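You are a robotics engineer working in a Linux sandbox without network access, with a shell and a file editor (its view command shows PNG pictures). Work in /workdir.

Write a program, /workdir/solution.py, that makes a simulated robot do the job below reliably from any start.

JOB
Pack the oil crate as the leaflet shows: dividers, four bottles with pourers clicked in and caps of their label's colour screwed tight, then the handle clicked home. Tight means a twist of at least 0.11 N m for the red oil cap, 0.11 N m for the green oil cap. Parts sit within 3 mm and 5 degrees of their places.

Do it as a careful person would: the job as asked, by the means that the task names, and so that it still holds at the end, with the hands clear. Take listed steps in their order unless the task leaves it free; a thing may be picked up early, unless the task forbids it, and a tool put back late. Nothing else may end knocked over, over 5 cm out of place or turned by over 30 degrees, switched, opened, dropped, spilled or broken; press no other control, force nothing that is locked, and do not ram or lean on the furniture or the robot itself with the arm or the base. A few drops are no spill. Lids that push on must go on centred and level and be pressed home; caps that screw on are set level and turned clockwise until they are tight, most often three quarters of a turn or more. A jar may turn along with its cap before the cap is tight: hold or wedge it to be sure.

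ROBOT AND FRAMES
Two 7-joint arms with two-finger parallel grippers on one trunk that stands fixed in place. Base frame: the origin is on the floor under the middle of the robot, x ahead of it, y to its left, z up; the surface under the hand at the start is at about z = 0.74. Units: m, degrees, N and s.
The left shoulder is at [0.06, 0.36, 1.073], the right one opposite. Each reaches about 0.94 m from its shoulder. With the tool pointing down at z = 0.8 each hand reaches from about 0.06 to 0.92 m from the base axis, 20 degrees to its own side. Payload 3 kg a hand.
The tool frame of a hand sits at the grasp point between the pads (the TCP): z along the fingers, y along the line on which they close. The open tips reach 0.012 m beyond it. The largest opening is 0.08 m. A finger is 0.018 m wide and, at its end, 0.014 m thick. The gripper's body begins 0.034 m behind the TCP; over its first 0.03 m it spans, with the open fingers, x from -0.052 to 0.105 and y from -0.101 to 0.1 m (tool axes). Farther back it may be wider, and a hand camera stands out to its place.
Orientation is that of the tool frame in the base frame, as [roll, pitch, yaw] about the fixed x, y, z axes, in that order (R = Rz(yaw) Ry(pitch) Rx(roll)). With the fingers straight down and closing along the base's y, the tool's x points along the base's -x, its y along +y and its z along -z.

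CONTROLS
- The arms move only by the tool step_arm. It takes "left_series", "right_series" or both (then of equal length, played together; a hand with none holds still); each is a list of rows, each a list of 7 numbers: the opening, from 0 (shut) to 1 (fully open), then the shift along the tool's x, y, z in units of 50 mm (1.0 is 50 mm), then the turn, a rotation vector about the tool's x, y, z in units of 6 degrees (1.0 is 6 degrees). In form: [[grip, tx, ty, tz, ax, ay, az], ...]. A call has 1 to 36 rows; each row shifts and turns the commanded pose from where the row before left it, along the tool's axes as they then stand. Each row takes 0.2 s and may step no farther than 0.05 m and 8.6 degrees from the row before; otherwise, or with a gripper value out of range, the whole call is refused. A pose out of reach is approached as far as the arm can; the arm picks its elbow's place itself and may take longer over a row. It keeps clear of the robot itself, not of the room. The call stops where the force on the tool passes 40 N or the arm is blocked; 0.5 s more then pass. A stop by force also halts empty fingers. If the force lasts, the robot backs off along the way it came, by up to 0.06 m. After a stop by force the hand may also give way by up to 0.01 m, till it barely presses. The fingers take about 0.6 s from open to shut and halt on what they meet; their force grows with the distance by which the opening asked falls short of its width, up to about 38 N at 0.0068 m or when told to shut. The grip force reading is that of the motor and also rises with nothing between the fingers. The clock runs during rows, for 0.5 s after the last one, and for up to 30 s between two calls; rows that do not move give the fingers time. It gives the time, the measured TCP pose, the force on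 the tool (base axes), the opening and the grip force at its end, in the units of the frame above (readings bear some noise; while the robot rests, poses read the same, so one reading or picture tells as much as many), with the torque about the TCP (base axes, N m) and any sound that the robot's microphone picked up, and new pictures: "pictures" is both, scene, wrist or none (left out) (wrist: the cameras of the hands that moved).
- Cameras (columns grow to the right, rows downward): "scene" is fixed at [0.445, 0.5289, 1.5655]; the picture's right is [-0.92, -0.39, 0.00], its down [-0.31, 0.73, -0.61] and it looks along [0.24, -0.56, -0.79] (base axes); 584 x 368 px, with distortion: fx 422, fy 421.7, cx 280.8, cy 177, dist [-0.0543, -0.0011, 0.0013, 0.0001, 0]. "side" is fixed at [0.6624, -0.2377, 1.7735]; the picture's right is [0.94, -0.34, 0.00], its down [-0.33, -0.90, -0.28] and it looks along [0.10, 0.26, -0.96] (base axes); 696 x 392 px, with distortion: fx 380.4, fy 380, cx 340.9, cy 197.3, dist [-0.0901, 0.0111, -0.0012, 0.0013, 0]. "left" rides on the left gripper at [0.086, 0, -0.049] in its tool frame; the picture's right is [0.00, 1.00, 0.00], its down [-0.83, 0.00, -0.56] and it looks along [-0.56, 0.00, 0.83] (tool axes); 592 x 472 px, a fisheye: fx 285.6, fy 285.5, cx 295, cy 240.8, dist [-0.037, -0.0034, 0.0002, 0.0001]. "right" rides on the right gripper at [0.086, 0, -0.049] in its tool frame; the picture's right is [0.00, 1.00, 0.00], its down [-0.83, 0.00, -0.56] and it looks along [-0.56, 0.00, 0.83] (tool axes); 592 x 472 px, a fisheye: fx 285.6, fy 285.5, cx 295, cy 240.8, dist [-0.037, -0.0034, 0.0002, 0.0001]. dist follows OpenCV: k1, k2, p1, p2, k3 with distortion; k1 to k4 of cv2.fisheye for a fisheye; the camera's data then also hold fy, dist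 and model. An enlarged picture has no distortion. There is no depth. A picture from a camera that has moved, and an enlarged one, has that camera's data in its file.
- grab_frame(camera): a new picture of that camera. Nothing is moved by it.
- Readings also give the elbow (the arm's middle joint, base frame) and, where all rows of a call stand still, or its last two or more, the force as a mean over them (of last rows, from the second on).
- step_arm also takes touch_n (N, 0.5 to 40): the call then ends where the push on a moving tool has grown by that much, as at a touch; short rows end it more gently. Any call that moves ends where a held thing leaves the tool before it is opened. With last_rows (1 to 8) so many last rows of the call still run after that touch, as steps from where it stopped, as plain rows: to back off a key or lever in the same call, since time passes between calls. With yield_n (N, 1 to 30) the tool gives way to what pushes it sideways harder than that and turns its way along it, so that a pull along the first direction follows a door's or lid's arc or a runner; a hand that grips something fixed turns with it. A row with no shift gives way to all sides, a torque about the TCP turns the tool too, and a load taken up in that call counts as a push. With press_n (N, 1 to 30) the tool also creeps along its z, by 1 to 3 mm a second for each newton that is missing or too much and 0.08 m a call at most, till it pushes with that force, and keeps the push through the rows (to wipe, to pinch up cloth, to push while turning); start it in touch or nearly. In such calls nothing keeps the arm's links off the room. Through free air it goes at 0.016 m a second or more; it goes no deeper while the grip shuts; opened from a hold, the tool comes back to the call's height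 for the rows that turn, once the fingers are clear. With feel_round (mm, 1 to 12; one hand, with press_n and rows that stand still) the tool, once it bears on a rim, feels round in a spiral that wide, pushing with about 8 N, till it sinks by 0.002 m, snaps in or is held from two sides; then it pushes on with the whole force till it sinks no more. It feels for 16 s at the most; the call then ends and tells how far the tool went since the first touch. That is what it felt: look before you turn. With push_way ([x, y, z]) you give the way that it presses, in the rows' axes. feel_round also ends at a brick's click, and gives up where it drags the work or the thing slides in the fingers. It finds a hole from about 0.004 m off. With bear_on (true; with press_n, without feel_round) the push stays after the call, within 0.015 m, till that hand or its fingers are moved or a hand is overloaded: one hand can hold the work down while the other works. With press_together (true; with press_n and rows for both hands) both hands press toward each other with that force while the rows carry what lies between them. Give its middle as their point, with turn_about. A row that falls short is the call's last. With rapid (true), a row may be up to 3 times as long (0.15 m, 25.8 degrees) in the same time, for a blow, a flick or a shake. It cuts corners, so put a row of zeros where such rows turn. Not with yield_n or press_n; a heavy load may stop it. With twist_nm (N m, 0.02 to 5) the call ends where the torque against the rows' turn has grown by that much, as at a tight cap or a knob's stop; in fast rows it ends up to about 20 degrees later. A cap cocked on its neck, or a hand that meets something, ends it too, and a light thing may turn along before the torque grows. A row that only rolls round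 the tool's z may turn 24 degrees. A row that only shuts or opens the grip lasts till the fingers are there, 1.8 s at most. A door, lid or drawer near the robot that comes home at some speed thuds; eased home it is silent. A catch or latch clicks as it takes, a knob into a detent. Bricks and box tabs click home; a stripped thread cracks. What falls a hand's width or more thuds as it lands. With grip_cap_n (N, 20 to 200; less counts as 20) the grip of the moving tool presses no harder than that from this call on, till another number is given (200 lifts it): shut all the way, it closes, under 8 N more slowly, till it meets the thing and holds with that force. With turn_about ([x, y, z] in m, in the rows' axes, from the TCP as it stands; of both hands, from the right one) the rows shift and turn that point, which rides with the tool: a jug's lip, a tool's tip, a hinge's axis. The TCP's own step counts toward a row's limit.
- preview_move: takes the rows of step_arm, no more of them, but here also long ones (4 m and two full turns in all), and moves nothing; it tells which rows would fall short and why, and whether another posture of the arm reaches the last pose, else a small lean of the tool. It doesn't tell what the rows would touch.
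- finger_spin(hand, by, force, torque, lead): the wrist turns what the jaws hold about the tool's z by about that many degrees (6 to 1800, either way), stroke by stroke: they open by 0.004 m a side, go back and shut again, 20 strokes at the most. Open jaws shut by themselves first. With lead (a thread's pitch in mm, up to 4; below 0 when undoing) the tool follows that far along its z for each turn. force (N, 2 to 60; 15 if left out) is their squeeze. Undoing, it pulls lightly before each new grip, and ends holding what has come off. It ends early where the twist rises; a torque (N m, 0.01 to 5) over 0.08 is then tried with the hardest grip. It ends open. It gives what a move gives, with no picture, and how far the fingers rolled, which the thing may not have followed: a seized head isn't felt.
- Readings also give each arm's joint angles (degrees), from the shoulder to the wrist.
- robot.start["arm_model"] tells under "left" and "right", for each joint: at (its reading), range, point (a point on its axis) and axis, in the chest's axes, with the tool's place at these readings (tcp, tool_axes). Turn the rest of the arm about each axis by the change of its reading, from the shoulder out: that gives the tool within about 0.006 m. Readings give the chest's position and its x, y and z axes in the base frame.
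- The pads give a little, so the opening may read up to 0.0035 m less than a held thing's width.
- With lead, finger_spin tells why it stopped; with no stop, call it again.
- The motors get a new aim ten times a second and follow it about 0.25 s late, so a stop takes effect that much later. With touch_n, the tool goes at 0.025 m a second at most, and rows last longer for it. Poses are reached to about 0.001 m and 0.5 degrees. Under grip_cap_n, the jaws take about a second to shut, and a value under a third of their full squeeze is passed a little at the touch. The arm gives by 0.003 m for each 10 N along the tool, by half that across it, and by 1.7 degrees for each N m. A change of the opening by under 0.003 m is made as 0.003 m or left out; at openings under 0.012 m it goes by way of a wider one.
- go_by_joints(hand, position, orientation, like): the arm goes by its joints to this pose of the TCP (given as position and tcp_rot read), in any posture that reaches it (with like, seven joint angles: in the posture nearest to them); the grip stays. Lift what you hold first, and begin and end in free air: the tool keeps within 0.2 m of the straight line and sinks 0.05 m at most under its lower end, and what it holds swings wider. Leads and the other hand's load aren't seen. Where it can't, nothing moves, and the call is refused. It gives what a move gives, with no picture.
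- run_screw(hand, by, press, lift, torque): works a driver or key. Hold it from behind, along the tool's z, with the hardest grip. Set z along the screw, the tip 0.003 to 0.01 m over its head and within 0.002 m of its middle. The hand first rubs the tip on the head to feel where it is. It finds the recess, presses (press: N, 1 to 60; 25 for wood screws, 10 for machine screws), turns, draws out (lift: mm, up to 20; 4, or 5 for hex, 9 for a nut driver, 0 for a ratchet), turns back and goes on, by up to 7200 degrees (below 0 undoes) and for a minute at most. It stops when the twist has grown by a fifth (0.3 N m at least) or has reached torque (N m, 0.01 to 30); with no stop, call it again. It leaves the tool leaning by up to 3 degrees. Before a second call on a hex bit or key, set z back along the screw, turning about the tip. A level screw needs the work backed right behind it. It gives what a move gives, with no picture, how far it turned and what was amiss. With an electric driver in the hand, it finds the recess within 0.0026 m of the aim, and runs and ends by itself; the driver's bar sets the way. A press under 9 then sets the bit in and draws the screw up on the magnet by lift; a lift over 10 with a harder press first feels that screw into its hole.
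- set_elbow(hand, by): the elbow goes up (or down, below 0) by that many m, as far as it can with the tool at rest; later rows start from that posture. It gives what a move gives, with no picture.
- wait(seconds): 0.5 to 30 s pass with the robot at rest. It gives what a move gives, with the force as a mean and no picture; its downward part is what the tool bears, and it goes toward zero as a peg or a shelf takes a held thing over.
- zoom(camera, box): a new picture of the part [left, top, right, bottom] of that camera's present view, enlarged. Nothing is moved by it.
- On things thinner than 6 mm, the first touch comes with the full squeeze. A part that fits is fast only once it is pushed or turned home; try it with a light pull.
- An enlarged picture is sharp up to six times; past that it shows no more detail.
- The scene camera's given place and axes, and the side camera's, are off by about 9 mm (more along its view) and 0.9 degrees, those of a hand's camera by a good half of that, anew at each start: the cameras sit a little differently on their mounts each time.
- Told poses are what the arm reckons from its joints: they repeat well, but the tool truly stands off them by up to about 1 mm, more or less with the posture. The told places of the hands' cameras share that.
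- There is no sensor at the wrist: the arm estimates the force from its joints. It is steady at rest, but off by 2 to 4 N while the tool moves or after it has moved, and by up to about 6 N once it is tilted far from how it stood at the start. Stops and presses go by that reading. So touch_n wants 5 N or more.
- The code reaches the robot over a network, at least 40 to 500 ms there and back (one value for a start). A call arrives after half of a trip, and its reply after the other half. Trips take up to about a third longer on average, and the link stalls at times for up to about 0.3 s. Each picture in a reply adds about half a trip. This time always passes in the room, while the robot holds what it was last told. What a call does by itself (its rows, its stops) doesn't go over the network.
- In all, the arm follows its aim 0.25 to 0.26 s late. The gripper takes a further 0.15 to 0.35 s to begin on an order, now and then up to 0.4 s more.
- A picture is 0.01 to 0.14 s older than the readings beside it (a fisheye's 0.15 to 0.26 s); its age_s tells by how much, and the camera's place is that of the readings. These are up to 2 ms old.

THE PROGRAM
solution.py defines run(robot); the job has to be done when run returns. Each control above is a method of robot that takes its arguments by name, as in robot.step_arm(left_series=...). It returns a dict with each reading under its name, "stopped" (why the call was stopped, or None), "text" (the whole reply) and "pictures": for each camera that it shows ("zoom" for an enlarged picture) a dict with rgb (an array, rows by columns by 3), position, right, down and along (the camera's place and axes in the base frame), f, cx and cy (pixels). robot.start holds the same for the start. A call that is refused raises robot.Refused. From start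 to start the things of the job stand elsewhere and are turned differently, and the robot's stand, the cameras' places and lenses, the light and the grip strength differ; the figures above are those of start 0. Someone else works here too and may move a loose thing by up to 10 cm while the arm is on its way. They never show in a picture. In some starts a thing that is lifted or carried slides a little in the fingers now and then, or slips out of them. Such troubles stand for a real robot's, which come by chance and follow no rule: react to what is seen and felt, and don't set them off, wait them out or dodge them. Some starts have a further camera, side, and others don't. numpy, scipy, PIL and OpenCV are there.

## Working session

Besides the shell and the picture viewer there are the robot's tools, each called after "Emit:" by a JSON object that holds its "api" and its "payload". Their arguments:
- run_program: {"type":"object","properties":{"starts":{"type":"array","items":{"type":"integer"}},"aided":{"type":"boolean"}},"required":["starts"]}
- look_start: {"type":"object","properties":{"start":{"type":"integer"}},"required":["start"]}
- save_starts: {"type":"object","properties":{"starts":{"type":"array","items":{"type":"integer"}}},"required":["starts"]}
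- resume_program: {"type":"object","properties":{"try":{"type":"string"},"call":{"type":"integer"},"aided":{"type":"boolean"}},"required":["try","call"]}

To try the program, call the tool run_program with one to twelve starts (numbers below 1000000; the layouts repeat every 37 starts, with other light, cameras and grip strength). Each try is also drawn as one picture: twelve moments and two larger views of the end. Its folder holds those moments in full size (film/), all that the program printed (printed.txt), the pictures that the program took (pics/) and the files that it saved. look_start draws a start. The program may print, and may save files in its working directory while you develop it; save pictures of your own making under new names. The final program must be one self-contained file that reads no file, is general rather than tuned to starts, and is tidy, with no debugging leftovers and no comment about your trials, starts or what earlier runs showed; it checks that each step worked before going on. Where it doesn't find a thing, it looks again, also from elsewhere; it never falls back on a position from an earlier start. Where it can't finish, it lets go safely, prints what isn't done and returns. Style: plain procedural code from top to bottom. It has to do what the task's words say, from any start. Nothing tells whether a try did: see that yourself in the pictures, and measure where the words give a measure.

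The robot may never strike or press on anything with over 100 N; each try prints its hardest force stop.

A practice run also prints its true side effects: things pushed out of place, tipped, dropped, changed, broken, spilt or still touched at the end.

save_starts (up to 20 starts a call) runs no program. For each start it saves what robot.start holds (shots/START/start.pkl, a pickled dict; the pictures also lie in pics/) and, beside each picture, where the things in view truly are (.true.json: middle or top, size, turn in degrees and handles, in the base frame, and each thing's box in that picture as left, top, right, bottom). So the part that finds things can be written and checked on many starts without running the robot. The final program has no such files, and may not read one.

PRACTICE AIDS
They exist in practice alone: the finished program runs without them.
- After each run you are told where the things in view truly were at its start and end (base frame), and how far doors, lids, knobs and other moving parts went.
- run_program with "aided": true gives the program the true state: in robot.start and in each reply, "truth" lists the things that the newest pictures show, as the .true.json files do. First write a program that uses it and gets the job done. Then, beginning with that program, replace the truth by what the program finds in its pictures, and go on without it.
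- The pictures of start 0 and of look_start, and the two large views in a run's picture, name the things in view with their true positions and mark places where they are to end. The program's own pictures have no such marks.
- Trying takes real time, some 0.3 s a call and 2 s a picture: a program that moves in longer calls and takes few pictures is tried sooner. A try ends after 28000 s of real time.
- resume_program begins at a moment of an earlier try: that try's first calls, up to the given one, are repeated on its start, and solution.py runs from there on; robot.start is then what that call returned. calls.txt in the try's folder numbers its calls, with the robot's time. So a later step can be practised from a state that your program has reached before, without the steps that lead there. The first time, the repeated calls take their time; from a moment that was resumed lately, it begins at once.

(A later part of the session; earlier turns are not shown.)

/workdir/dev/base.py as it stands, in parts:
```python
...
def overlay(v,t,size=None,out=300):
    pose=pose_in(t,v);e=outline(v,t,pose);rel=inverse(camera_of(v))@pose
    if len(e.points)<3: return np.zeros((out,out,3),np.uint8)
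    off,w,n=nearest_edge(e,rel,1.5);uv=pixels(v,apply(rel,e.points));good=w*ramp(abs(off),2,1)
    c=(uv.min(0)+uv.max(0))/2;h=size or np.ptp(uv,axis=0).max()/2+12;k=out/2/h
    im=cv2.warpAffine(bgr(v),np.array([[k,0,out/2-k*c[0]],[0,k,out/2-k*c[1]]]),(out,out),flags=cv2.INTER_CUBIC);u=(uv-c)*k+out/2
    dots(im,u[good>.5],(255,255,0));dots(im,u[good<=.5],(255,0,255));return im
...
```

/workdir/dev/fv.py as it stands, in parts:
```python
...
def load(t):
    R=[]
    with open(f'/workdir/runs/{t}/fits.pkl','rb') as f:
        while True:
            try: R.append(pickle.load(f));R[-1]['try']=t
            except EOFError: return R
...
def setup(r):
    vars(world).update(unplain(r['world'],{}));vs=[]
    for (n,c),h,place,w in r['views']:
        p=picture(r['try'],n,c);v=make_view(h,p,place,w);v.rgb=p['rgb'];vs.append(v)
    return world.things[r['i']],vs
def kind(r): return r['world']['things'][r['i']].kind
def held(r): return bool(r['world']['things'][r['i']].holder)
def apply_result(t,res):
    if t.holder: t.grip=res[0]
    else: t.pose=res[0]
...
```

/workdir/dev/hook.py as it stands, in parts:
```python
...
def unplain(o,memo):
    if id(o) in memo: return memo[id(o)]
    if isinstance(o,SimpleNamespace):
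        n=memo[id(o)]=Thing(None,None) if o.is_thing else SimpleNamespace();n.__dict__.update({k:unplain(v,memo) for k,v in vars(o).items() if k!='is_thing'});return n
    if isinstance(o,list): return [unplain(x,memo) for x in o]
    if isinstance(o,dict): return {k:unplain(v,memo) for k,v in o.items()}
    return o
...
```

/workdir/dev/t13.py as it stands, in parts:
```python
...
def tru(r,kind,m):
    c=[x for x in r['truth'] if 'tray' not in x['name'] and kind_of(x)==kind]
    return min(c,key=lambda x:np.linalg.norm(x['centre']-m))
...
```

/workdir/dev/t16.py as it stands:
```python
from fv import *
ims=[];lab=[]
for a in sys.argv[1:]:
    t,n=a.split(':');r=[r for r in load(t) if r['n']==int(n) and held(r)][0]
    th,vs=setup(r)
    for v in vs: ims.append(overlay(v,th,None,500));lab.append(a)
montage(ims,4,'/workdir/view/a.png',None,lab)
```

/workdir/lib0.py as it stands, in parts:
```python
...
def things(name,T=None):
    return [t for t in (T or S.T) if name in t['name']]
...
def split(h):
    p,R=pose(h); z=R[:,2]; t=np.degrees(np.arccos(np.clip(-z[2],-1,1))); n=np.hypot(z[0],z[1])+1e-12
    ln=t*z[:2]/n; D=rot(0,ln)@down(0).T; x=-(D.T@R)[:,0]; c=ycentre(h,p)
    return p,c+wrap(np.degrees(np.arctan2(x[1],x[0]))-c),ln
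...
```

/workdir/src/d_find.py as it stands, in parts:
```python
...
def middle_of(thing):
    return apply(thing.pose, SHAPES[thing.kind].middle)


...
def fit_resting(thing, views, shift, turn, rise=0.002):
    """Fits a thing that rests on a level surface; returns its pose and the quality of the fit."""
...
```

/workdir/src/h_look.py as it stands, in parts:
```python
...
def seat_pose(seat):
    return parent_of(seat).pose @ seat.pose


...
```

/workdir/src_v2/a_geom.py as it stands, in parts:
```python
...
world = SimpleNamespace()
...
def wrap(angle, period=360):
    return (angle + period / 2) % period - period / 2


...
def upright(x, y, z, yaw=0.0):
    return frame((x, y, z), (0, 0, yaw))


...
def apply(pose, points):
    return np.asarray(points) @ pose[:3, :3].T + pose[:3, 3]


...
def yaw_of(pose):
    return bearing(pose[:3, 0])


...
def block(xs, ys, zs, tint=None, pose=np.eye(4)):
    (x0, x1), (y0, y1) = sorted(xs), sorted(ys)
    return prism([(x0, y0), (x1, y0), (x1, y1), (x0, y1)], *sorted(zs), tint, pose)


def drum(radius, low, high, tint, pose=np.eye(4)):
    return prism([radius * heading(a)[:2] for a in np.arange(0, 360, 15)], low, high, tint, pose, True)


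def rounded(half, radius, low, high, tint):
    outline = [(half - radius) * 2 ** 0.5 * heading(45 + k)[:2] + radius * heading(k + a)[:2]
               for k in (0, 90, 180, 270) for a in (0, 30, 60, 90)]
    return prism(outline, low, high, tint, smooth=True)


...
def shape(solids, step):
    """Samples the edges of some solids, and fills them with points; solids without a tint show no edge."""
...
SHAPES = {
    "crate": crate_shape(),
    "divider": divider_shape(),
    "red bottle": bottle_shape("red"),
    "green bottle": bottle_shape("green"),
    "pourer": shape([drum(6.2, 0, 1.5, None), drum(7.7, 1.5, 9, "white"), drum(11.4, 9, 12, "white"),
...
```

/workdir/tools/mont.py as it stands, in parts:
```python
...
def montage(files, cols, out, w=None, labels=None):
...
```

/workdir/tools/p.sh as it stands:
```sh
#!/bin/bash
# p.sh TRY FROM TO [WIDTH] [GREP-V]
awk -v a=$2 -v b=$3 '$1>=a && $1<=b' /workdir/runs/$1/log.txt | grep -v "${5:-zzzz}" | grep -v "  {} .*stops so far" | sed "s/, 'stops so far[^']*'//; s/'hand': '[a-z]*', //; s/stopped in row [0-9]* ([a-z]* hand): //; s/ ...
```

View /workdir/view/a.png

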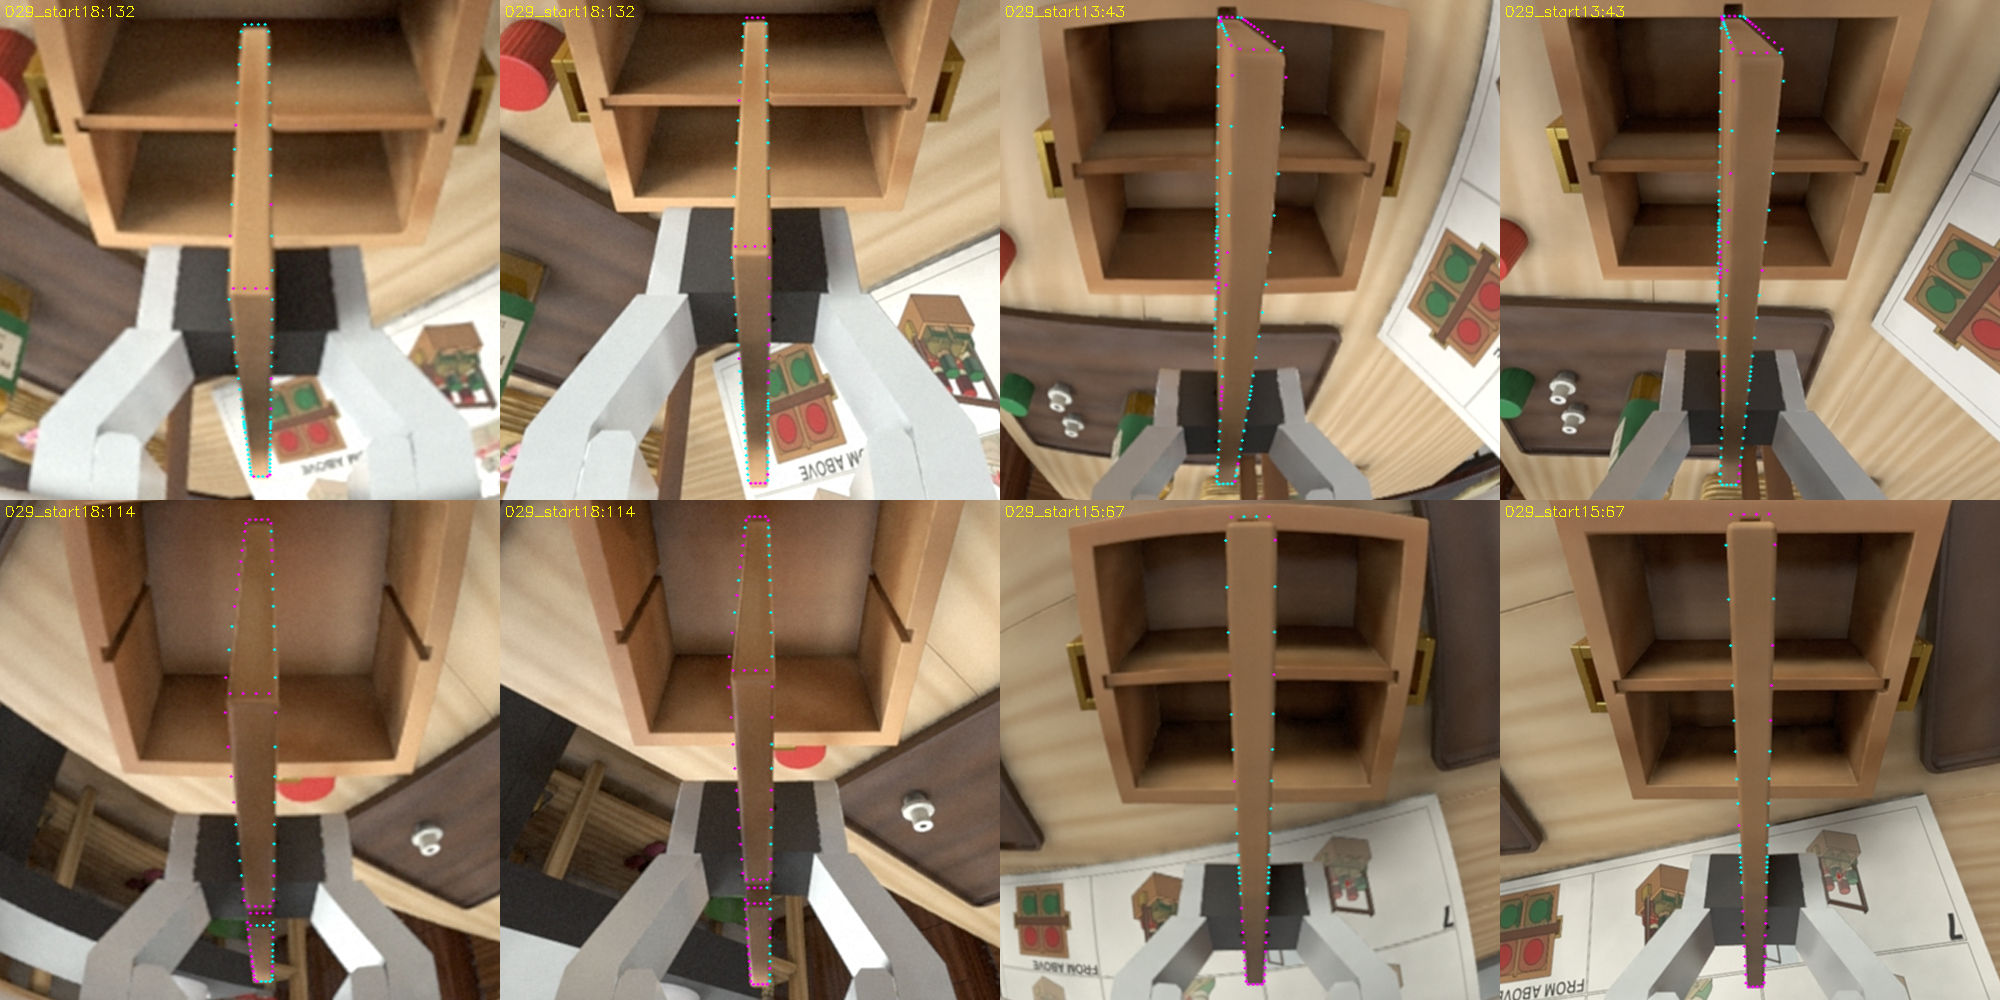

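```bash
cd /workdir && tools/p.sh 029_start5 138 161 190 "locate crate"; tools/p.sh 029_start5 189 266 190 "locate crate\|{t: 8}\|touch_n': 8" | grep -n "TAKE\|TROUBLE\|HOME\|locate pourer\|width\|EASE"; tools/p.sh 029_start5 308 326 190 "locate crate"; cd dev; python t16.py 029_start5:147 029_start5:326
```

```text
139 298s locate pourer True q 0.86 n 202 moved [1.8 1.1 0.8] err [-0.2 0.4 -0.5] yaw 0.0 tilt 0.0/0
139 298s HOME pourer True [1.8 1.1 0. ] ([0.642, 0.004], 103.0)
139 298s STATE stage 3 cpu 55
139 298s TAKE right pourer [0.549, -0.253, 0.77] yaw 30 lean 0 -> seat [0.675, -0.017, 0.891] yaw 43 lean 0 cost 0.0
141 303s locate pourer True q 0.84 n 108 moved [ 1. 0.3 -0. ] err [0.2 0.4 0.5] yaw 0.0 tilt 0.0/0
143 307s r {t: 8} [0.5499, -0.2525, 0.7708] [180.0, -0.2, -150.2] F [-1.0, 0.7, 0.0] w 0.0265 []
144 309s width 0.0119
147 314s grip pourer True q 0.43 n 232 change [0.9 0. 0. ] [-0.8 -0. 0. ] err [-0.9 -0. 0.6] yaw 0.0 tilt 0.5/1
147 314s locate green bottle True q 0.46 n 188 moved [-0.4 0.8 -0. ] err [-0.9 0.5 -0.6] yaw 0.1 tilt 0.0/0
149 318s grip pourer True q 0.71 n 172 change [-0. 0. 0.] [-0. 0.2 0. ] err [-0.8 -0.4 0.6] yaw 0.0 tilt 0.1/0
149 318s locate green bottle True q 0.45 n 135 moved [-5.2 -4.4 -0. ] err [-5.9 -3.7 -0.2] yaw -2.7 tilt 0.0/0
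151 322s r {t: 8} [0.6703, -0.0201, 0.9049] [-179.1, 0.0, -139.6] F [0.4, 1.5, 0.0] w 0.0119 []
153 329s EASE pourer False h 9.8 wiggles ['0.9018>0.1']
156 332s grip pourer True q 0.72 n 172 change [-0.2 0. 0. ] [0.5 0.8 0. ] err [-0. -0.7 1.1] yaw 0.0 tilt 1.1/1
156 332s locate green bottle True q 0.40 n 126 moved [-0.4 -0. -0. ] err [-6.2 -5. -0.3] yaw -2.1 tilt 0.0/0
158 335s r {t: 8} [0.6696, -0.0213, 0.9046] [-179.5, 0.9, -139.1] F [0.0, 1.7, 1.9] w 0.0119 []
160 342s EASE pourer False h 10.0 wiggles ['0.9018>0.0']
1:189 397s TROUBLE the pourer won't go in
3:194 406s EASE pourer True h 0.8 wiggles []
6:203 432s TAKE left pourer [0.562, 0.343, 0.77] yaw -75 lean 0 -> seat [0.609, 0.023, 0.892] yaw -77 lean 0 cost 0.0
7:206 447s locate pourer True q 0.90 n 109 moved [ 1.1 -0.5 0.1] err [ 1.1 -1.1 0.6] yaw 0.0 tilt 0.0/0
8:209 453s width 0.0119
14:219 472s EASE pourer True h 1.4 wiggles []
16:225 480s locate pourer True q 0.77 n 202 moved [ 0.6 -1. 0.7] err [-0.4 -0.6 -0.4] yaw 0.0 tilt 0.0/0
17:225 480s HOME pourer True [ 0.6 -1. 0. ] ([0.642, 0.004], 103.0)
19:225 480s TAKE left pourer [0.446, 0.241, 0.765] yaw -30 lean 0 -> seat [0.661, 0.036, 0.891] yaw -32 lean 0 cost 0.1
20:227 485s locate pourer True q 0.84 n 109 moved [1.9 0.1 0. ] err [ 0.9 -0.8 0.6] yaw 0.0 tilt 0.0/0
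21:230 491s width 0.0116
27:240 510s EASE pourer True h 2.1 wiggles []
29:246 519s locate pourer True q 0.76 n 202 moved [1.7 0.3 0.3] err [ 0.3 -1.2 -1.2] yaw 0.0 tilt 0.0/0
30:246 519s HOME pourer True [1.7 0.3 0. ] ([0.642, 0.004], 103.0)
32:246 519s TAKE right pourer [0.55, -0.251, 0.77] yaw 30 lean 0 -> seat [0.669, -0.022, 0.891] yaw 41 lean 0 cost 0.0
33:249 529s locate pourer True q 0.84 n 109 moved [ 1.4 0. -0.1] err [0.7 0.5 0.4] yaw 0.0 tilt 0.0/0
34:252 534s TROUBLE the fingers didn't close well on the pourer
37:260 560s TAKE right pourer [0.554, -0.25, 0.77] yaw 45 lean 0 -> seat [0.669, -0.022, 0.892] yaw 41 lean 0 cost 0.0
38:263 575s locate pourer True q 0.83 n 109 moved [ 1. 0.2 -0. ] err [-0.1 0.4 0.5] yaw 0.0 tilt 0.0/0
39:266 580s TROUBLE the fingers didn't close well on the pourer
308 716s TROUBLE the fingers didn't close well on the pourer
316 741s STOCK missing [] []
316 741s STATE stage 3 cpu 92
316 741s TAKE right pourer [0.554, -0.248, 0.77] yaw 45 lean 0 -> seat [0.669, -0.022, 0.892] yaw 41 lean 0 cost 0.0
320 756s locate pourer True q 0.84 n 108 moved [ 1.1 0. -0. ] err [0.3 0.9 0.5] yaw 0.0 tilt 0.0/0
322 760s r {t: 8} [0.5558, -0.2482, 0.7704] [180.0, 0.3, -134.7] F [0.4, 0.8, 1.0] w 0.0269 []
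323 762s width 0.0116
326 767s grip pourer True q 0.76 n 164 change [ 0.5 0.1 -0. ] [0.2 0.8 0. ] err [0. 0.9 0.1] yaw 0.0 tilt 1.0/0
326 767s locate green bottle True q 0.47 n 128 moved [ 0.1 0.6 -0. ] err [-6.1 -4.7 -0.2] yaw -1.8 tilt 0.0/0
```

View /workdir/view/a.png

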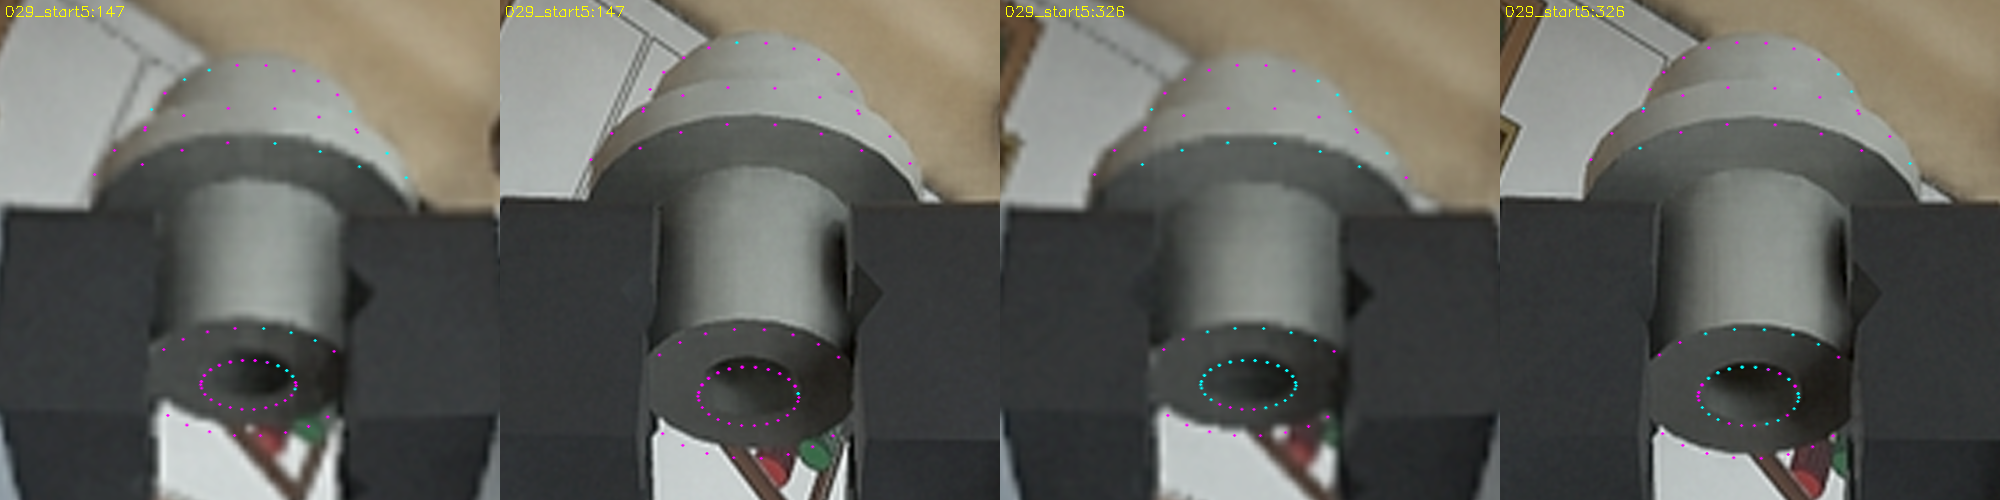

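```bash
cd /workdir && sed -n '250,256p' runs/029_start5/calls.txt | cut -c1-250; grep -n "gripper_width" -r runs/029_start5/printed.txt | head -3; cd dev; cat > t17.py <<'EOF'
from fv import *
ims=[];lab=[]
for a in sys.argv[1:]:
    t,n,k=a.split(':')
    for r in [r for r in load(t) if r['n']==int(n) and k in kind(r) and not held(r)]:
        th,vs=setup(r);apply_result(th,r['result']);ims.append(overlay(vs[-1],th,None,500));lab.append(a+' q%.2f'%r['result'][1])
montage(ims,4,'/workdir/view/a.png',None,lab)
EOF
python t17.py 029_start5:147:bottle 029_start5:149:bottle; cd ..; tools/p.sh 029_start6 312 331; tools/p.sh 029_start16 192 222
```

```text
250 530.1 s step_arm
251 532.5 s step_arm
252 533.9 s step_arm
253 535.3 s step_arm
254 537.8 s step_arm
255 541.5 s step_arm
256 545.5 s step_arm
313 807s locate crate True q 0.66 n 158 moved [-0. -0. 0.3] err [-0.2 -0.4 -1. ] yaw -0.3 tilt 0.0/0
313 807s locate pourer True q 0.74 n 202 moved [ 1.6 -0.6 1.7] err [-0.3 0.1 0.2] yaw 0.0 tilt 0.0/0
313 807s HOME pourer True [ 1.6 -0.6 0. ] ([0.607, -0.127], 14.0)
313 807s STATE stage 3 cpu 107
313 807s TAKE right pourer [0.541, -0.033, 0.765] yaw -40 lean 14 -> seat [0.627, -0.095, 0.891] yaw 59 lean 14 cost 11.9
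315 815s locate pourer True q 0.84 n 112 moved [ 0.1 -0.6 0.3] err [ 0. -0.3 0.8] yaw 0.0 tilt 0.0/0
317 820s r {t: 8} [0.5406, -0.0329, 0.7666] [-179.9, 13.7, 140.3] F [-2.0, -0.3, 0.0] w 0.0265 ['TOUCH']
317 820s TROUBLE the hand met something on its way to the pourer
324 844s STOCK missing [] []
324 844s STATE stage 3 cpu 111
324 844s TAKE left pourer [0.541, -0.033, 0.765] yaw -40 lean 14 -> seat [0.627, -0.094, 0.892] yaw -31 lean 14 cost 11.5
328 861s locate pourer True q 0.87 n 114 moved [ 0.7 -0.6 0.1] err [ 0.4 -0.2 0.6] yaw 0.0 tilt 0.0/0
330 865s l {t: 8} [0.5417, -0.033, 0.7671] [-179.9, 14.0, 139.9] F [-1.1, 0.2, 2.8] w 0.0269 ['TOUCH']
330 865s TROUBLE the hand met something on its way to the pourer
195 424s locate crate True q 0.93 n 194 moved [ 0.3 -0.1 0.2] err [ 0.3 -0.7 -0.8] yaw 0.3 tilt 0.0/0
195 424s locate pourer True q 0.85 n 203 moved [ 1.2 1.1 -0.1] err [ 0.9 -0.1 -1.4] yaw 0.0 tilt 0.0/0
195 424s HOME pourer True [1.2 1.1 0. ] ([0.612, -0.117], 8.0)
195 424s STATE stage 3 cpu 87
195 424s TAKE right pourer [0.624, -0.232, 0.765] yaw 90 lean 7 -> seat [0.589, -0.149, 0.891] yaw 99 lean 7 cost 5.2
197 428s locate pourer False q 0.45 n 112 moved [0. 0. 0.] err [-0.5 -1.6 0.5] yaw 0.0 tilt 0.0/0
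197 428s TROUBLE the pourer isn't where it was
204 452s STOCK missing [] []
204 452s STATE stage 3 cpu 91
204 452s TAKE right pourer [0.623, -0.232, 0.765] yaw 90 lean 7 -> seat [0.588, -0.149, 0.892] yaw 98 lean 7 cost 5.2
207 467s locate pourer False q 0.51 n 112 moved [0. 0. 0.] err [-0.8 -1.5 0.5] yaw 0.0 tilt 0.0/0
207 467s TROUBLE the pourer isn't where it was
214 490s STOCK missing [] []
214 490s STATE stage 3 cpu 95
214 490s TAKE right pourer [0.623, -0.232, 0.765] yaw 90 lean 7 -> seat [0.589, -0.149, 0.892] yaw 98 lean 7 cost 5.2
217 504s locate pourer True q 0.56 n 112 moved [-0.2 1.3 -0.2] err [-0.8 -0.3 0.4] yaw 0.0 tilt 0.0/0
219 507s r {t: 8} [0.624, -0.2299, 0.7642] [-179.9, 7.2, -90.0] F [0.2, -0.3, 0.4] w 0.0274 []
220 508s TROUBLE the arm was stopped: the force on the tool passed its limit at 40 N (the readings are from after the stop); the commanded pose is now the measured one
```

View /workdir/view/a.png

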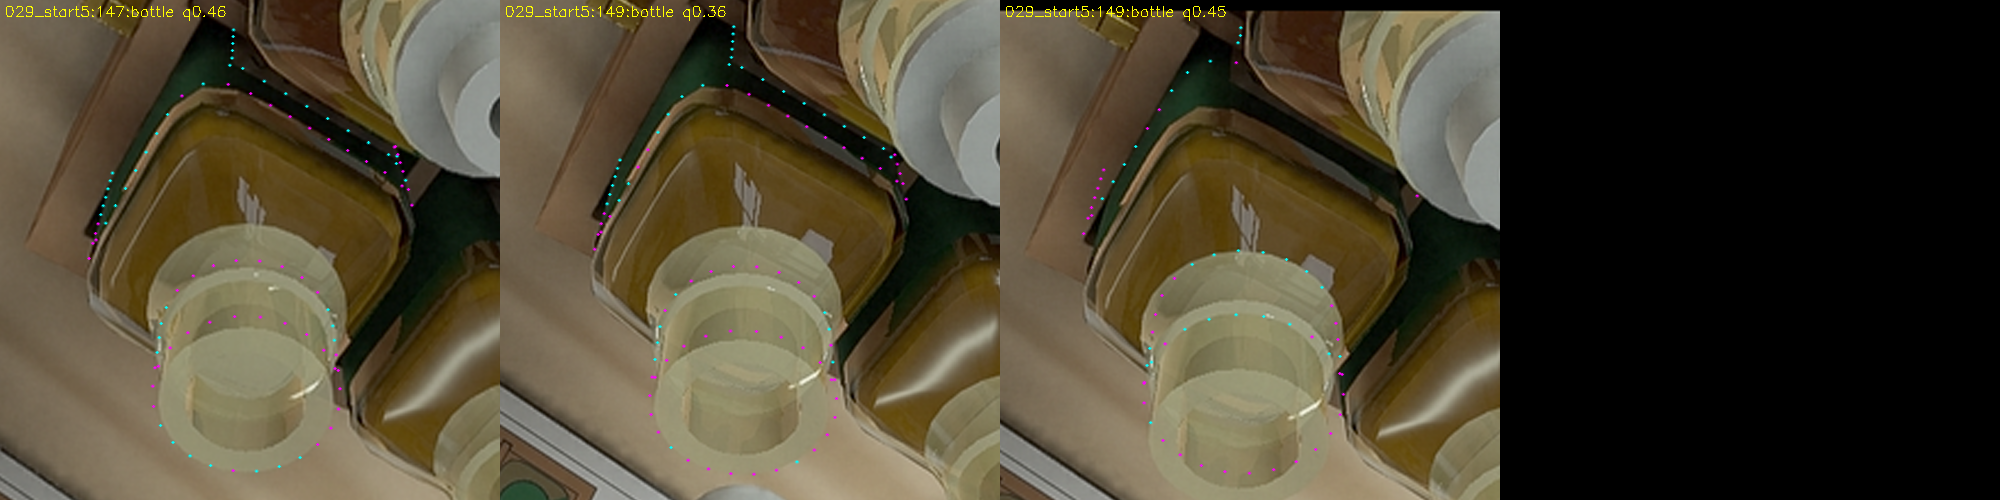

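```bash
cd /workdir/dev; python t17.py 029_start16:197:pourer 029_start6:315:pourer 029_start6:328:pourer; cat > t18.py <<'EOF'
from t13 import *
C=[]
for tr in sys.argv[1:]:
    R=load(tr)
    H=[r for r in R if not held(r) and 'bottle' in kind(r) and r['world']['things'][r['i']].seat and r['args'][1][2]<5e-4 and r['args'][0][0]<.004]
    for r in H[1::2][:5]: C.append((r,setup(r)[1]))
print(len(C))
def model(R,inner,collar,tint):
    for c in('red','green'):
        labels = [block((-17, 17), (side * 22, side * 23.3), (40.5, 70.5), "any") for side in (1, -1)]
        SHAPES[c+' bottle']=shape([rounded(22.5,8,0,98,None),drum(15,98,112,collar),drum(R,112,128,tint),rounded(23,8,28,80,c)]+labels+([drum(inner,128.02,128.04,tint)] if inner else []),0.004)
for m in [(13,0,None,'glass'),(12.5,0,None,'glass'),(12,0,None,'glass'),(12.3,8,None,'glass'),(12.3,7.6,None,'glass'),(12.3,8,'glass','glass'),(12.3,8,None,'any')]:
    model(*m);E=[]
    for r,vs in C:
        vars(world).update(unplain(r['world'],{}));t=world.things[r['i']];T=vs[0].tool
        t.pose=seat_pose(t.seat)@upright(0,0,0,round(wrap(yaw_of(t.pose)-yaw_of(seat_pose(t.seat)))/180)*180)
        e0=(middle_of(t)-tru(r,t.kind,middle_of(t))['centre'])@T[:3,:3]*1e3
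        g,q=fit_resting(t,vs,.002,2,.0001);mid=apply(g,(0,0,.064));E.append(np.r_[(mid-tru(r,t.kind,mid)['centre'])@T[:3,:3]*1e3,q,e0[:2]])
    E=np.array(E);print(m,E.mean(0),E.std(0),abs(E[:,:2]).max().round(1))
EOF
python t18.py 029_start{5,6,13,14,15,16,17}
```

```text
29
(13, 0, None, 'glass') [ 0.236 -0.061  0.546  0.513  0.51  -0.37 ] [0.536 0.773 0.355 0.08  0.705 1.013] 1.6
(12.5, 0, None, 'glass') [-0.064 -0.007  0.546  0.577  0.51  -0.37 ] [0.481 0.684 0.355 0.08  0.705 1.013] 1.3
(12, 0, None, 'glass') [ 0.114  0.008  0.537  0.562  0.51  -0.37 ] [0.477 0.695 0.355 0.079 0.705 1.013] 1.4
(12.3, 8, None, 'glass') [-0.141  0.028  0.536  0.527  0.509 -0.37 ] [0.467 0.642 0.353 0.07  0.706 1.013] 1.3
(12.3, 7.6, None, 'glass') [-0.026  0.018  0.538  0.498  0.509 -0.37 ] [0.501 0.732 0.355 0.063 0.706 1.013] 1.5
(12.3, 8, 'glass', 'glass') [-0.197  0.032  0.54   0.463  0.509 -0.37 ] [0.48  0.639 0.352 0.064 0.706 1.013] 1.3
(12.3, 8, None, 'any') [-0.182  0.036  0.534  0.641  0.509 -0.37 ] [0.46  0.642 0.353 0.075 0.706 1.013] 1.2
```

View /workdir/view/a.png

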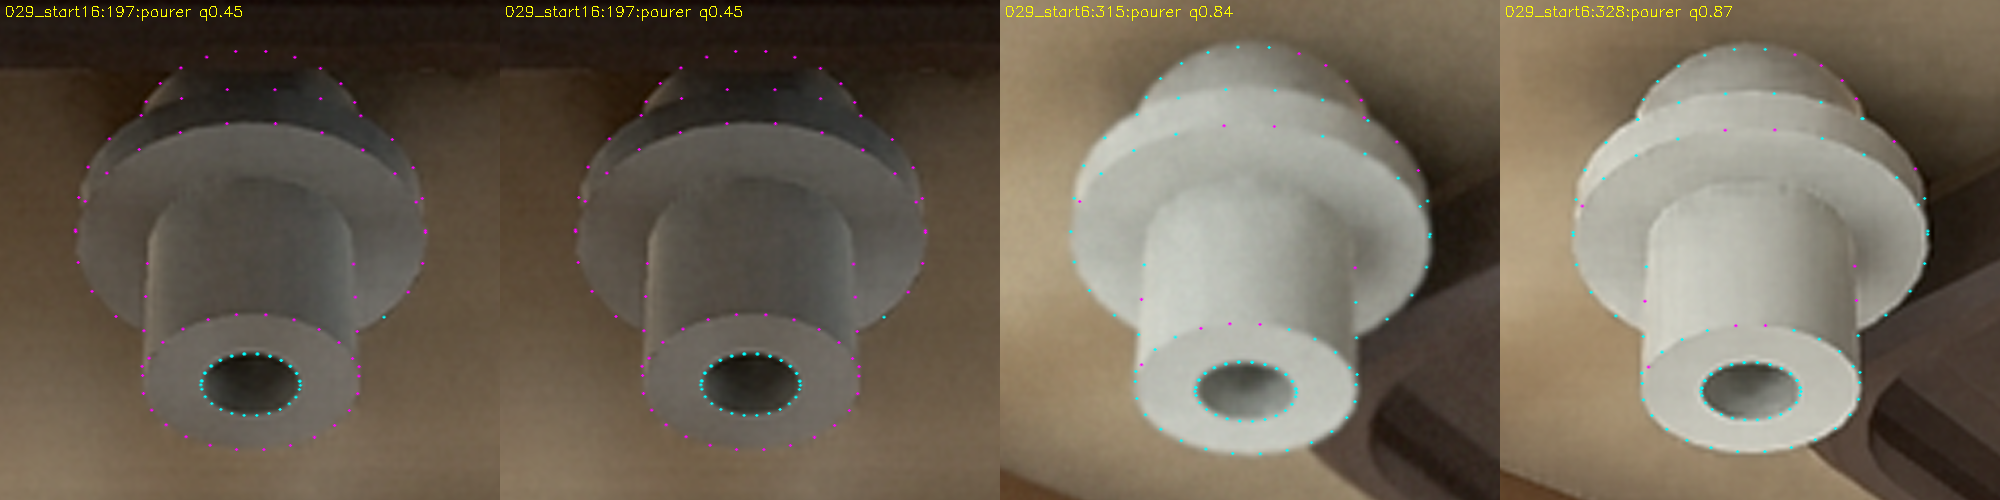

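```bash
cd /workdir; tools/p.sh 029_start18 10 38 170; tools/p.sh 029_start18 78 92 170 | grep -v "{t"; tools/p.sh 029_start6 10 39 170 | grep "TAKE\|grip\|width\|TRUTH\|{t: 6"
```

```text
10 66s INSPECT pourer [0.623, 0.401, 0.751] q 0.45 err [-0.2 1.1 0.7] yaw 0.0 tilt 112.0/112
10 66s STATE stage 0 cpu 30
11 66s TAKE left pourer [0.623, 0.404, 0.756] yaw 95 lean 36 -> table [0.571, 0.44, 0.757] yaw 0 lean 24 cost 9.3
13 74s locate pourer True q 0.70 n 68 moved [-0.1 0.3 -0. ] err [-0.4 1.4 0.7] yaw 0.0 tilt 112.0/112
15 78s l {t: 8} [0.6227, 0.404, 0.7555] [-180.0, -36.0, -84.4] F [-0.6, 4.5, 1.5] w 0.0367 []
16 80s width 0.0207
19 87s grip pourer False q 0.09 n 132 change [0. 0. 0.] [ 0. -0. 0.] err [1.1 0.2 0.1] yaw 0.0 tilt 52.2/53
20 91s l {t: 6} [0.5714, 0.4408, 0.7582] [-179.9, 23.9, -180.0] F [0.2, 1.2, 1.2] w 0.0207 []
24 102s INSPECT pourer [0.586, 0.441, 0.751] q 0.43 err [ 0.4 0.8 -0.3] yaw 0.0 tilt 112.0/113
24 102s STATE stage 0 cpu 33
25 102s TAKE left pourer [0.588, 0.441, 0.757] yaw 1 lean 24 -> table [0.573, 0.441, 0.757] yaw 0 lean 20 cost 11.9
27 107s locate pourer True q 0.61 n 67 moved [0.3 0.5 0. ] err [ 0.7 1.1 -0.2] yaw 0.0 tilt 112.0/113
29 112s l {t: 8} [0.5893, 0.4414, 0.7564] [-180.0, -23.9, -179.6] F [0.3, 3.1, 0.9] w 0.0367 []
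30 113s width 0.0207
33 118s grip pourer False q 0.06 n 124 change [0. 0. 0.] [ 0. -0. 0.] err [2.1 0.3 1.3] yaw 0.0 tilt 68.1/66
34 122s l {t: 6} [0.5731, 0.4399, 0.7573] [-179.8, 19.9, -179.9] F [1.7, 1.5, 2.1] w 0.0207 []
38 134s TROUBLE the pourer can't be made out
78 328s INSPECT pourer [0.574, 0.44, 0.752] q 0.27 err [-0. -0.1 0.6] yaw 0.0 tilt 70.0/64
78 328s STATE stage 0 cpu 75
79 328s TAKE left pourer [0.574, 0.44, 0.757] yaw -182 lean 12 -> table [0.571, 0.437, 0.757] yaw -120 lean 32 cost 5.4
81 336s locate pourer True q 0.69 n 104 moved [-1.6 -0.4 0. ] err [-1.6 -0.1 0.6] yaw 0.0 tilt 70.0/64
84 342s width 0.0207
87 349s grip pourer True q 0.15 n 202 change [-1.3 0.2 -2.9] [0.5 6.3 0. ] err [-0. -0.2 0.8] yaw 0.0 tilt 19.8/21
92 364s INSPECT pourer [0.571, 0.434, 0.752] q 0.43 err [0.4 0.4 0.5] yaw 0.0 tilt 0.0/0
92 364s STATE stage 0 cpu 79
92 364s TAKE right crate [0.779, -0.095, 0.798] yaw 44 lean 0 -> table [0.709, -0.055, 0.798] yaw 44 lean 0 cost 0.0
11 60s TAKE left pourer [0.534, -0.022, 0.756] yaw -173 lean 36 -> table [0.555, -0.088, 0.757] yaw -60 lean 24 cost 9.1
16 74s width 0.0207
19 81s grip pourer False q 0.15 n 134 change [0. 0. 0.] [ 0. -0. 0.] err [ 0.2 -0.6 0.3] yaw 0.0 tilt 51.8/52
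20 85s l {t: 6} [0.5558, -0.0877, 0.7571] [179.8, 24.2, 119.8] F [-2.4, 0.2, 2.2] w 0.0207 []
24 98s TRUTH pourer None off by [ 7. -11. -1.] tilt 113
26 102s TAKE right pourer [0.565, -0.105, 0.756] yaw -61 lean 33 -> table [0.556, -0.085, 0.757] yaw 40 lean 25 cost 9.9
31 117s width 0.0207
34 124s grip pourer True q 0.08 n 118 change [-1. 0.1 -0. ] [ 0.1 -1.2 -0. ] err [0.9 0.5 0.6] yaw 0.0 tilt 52.8/54
35 128s r {t: 6} [0.5565, -0.0857, 0.757] [-179.9, 25.0, -140.3] F [0.5, 1.5, 0.5] w 0.0207 []
```

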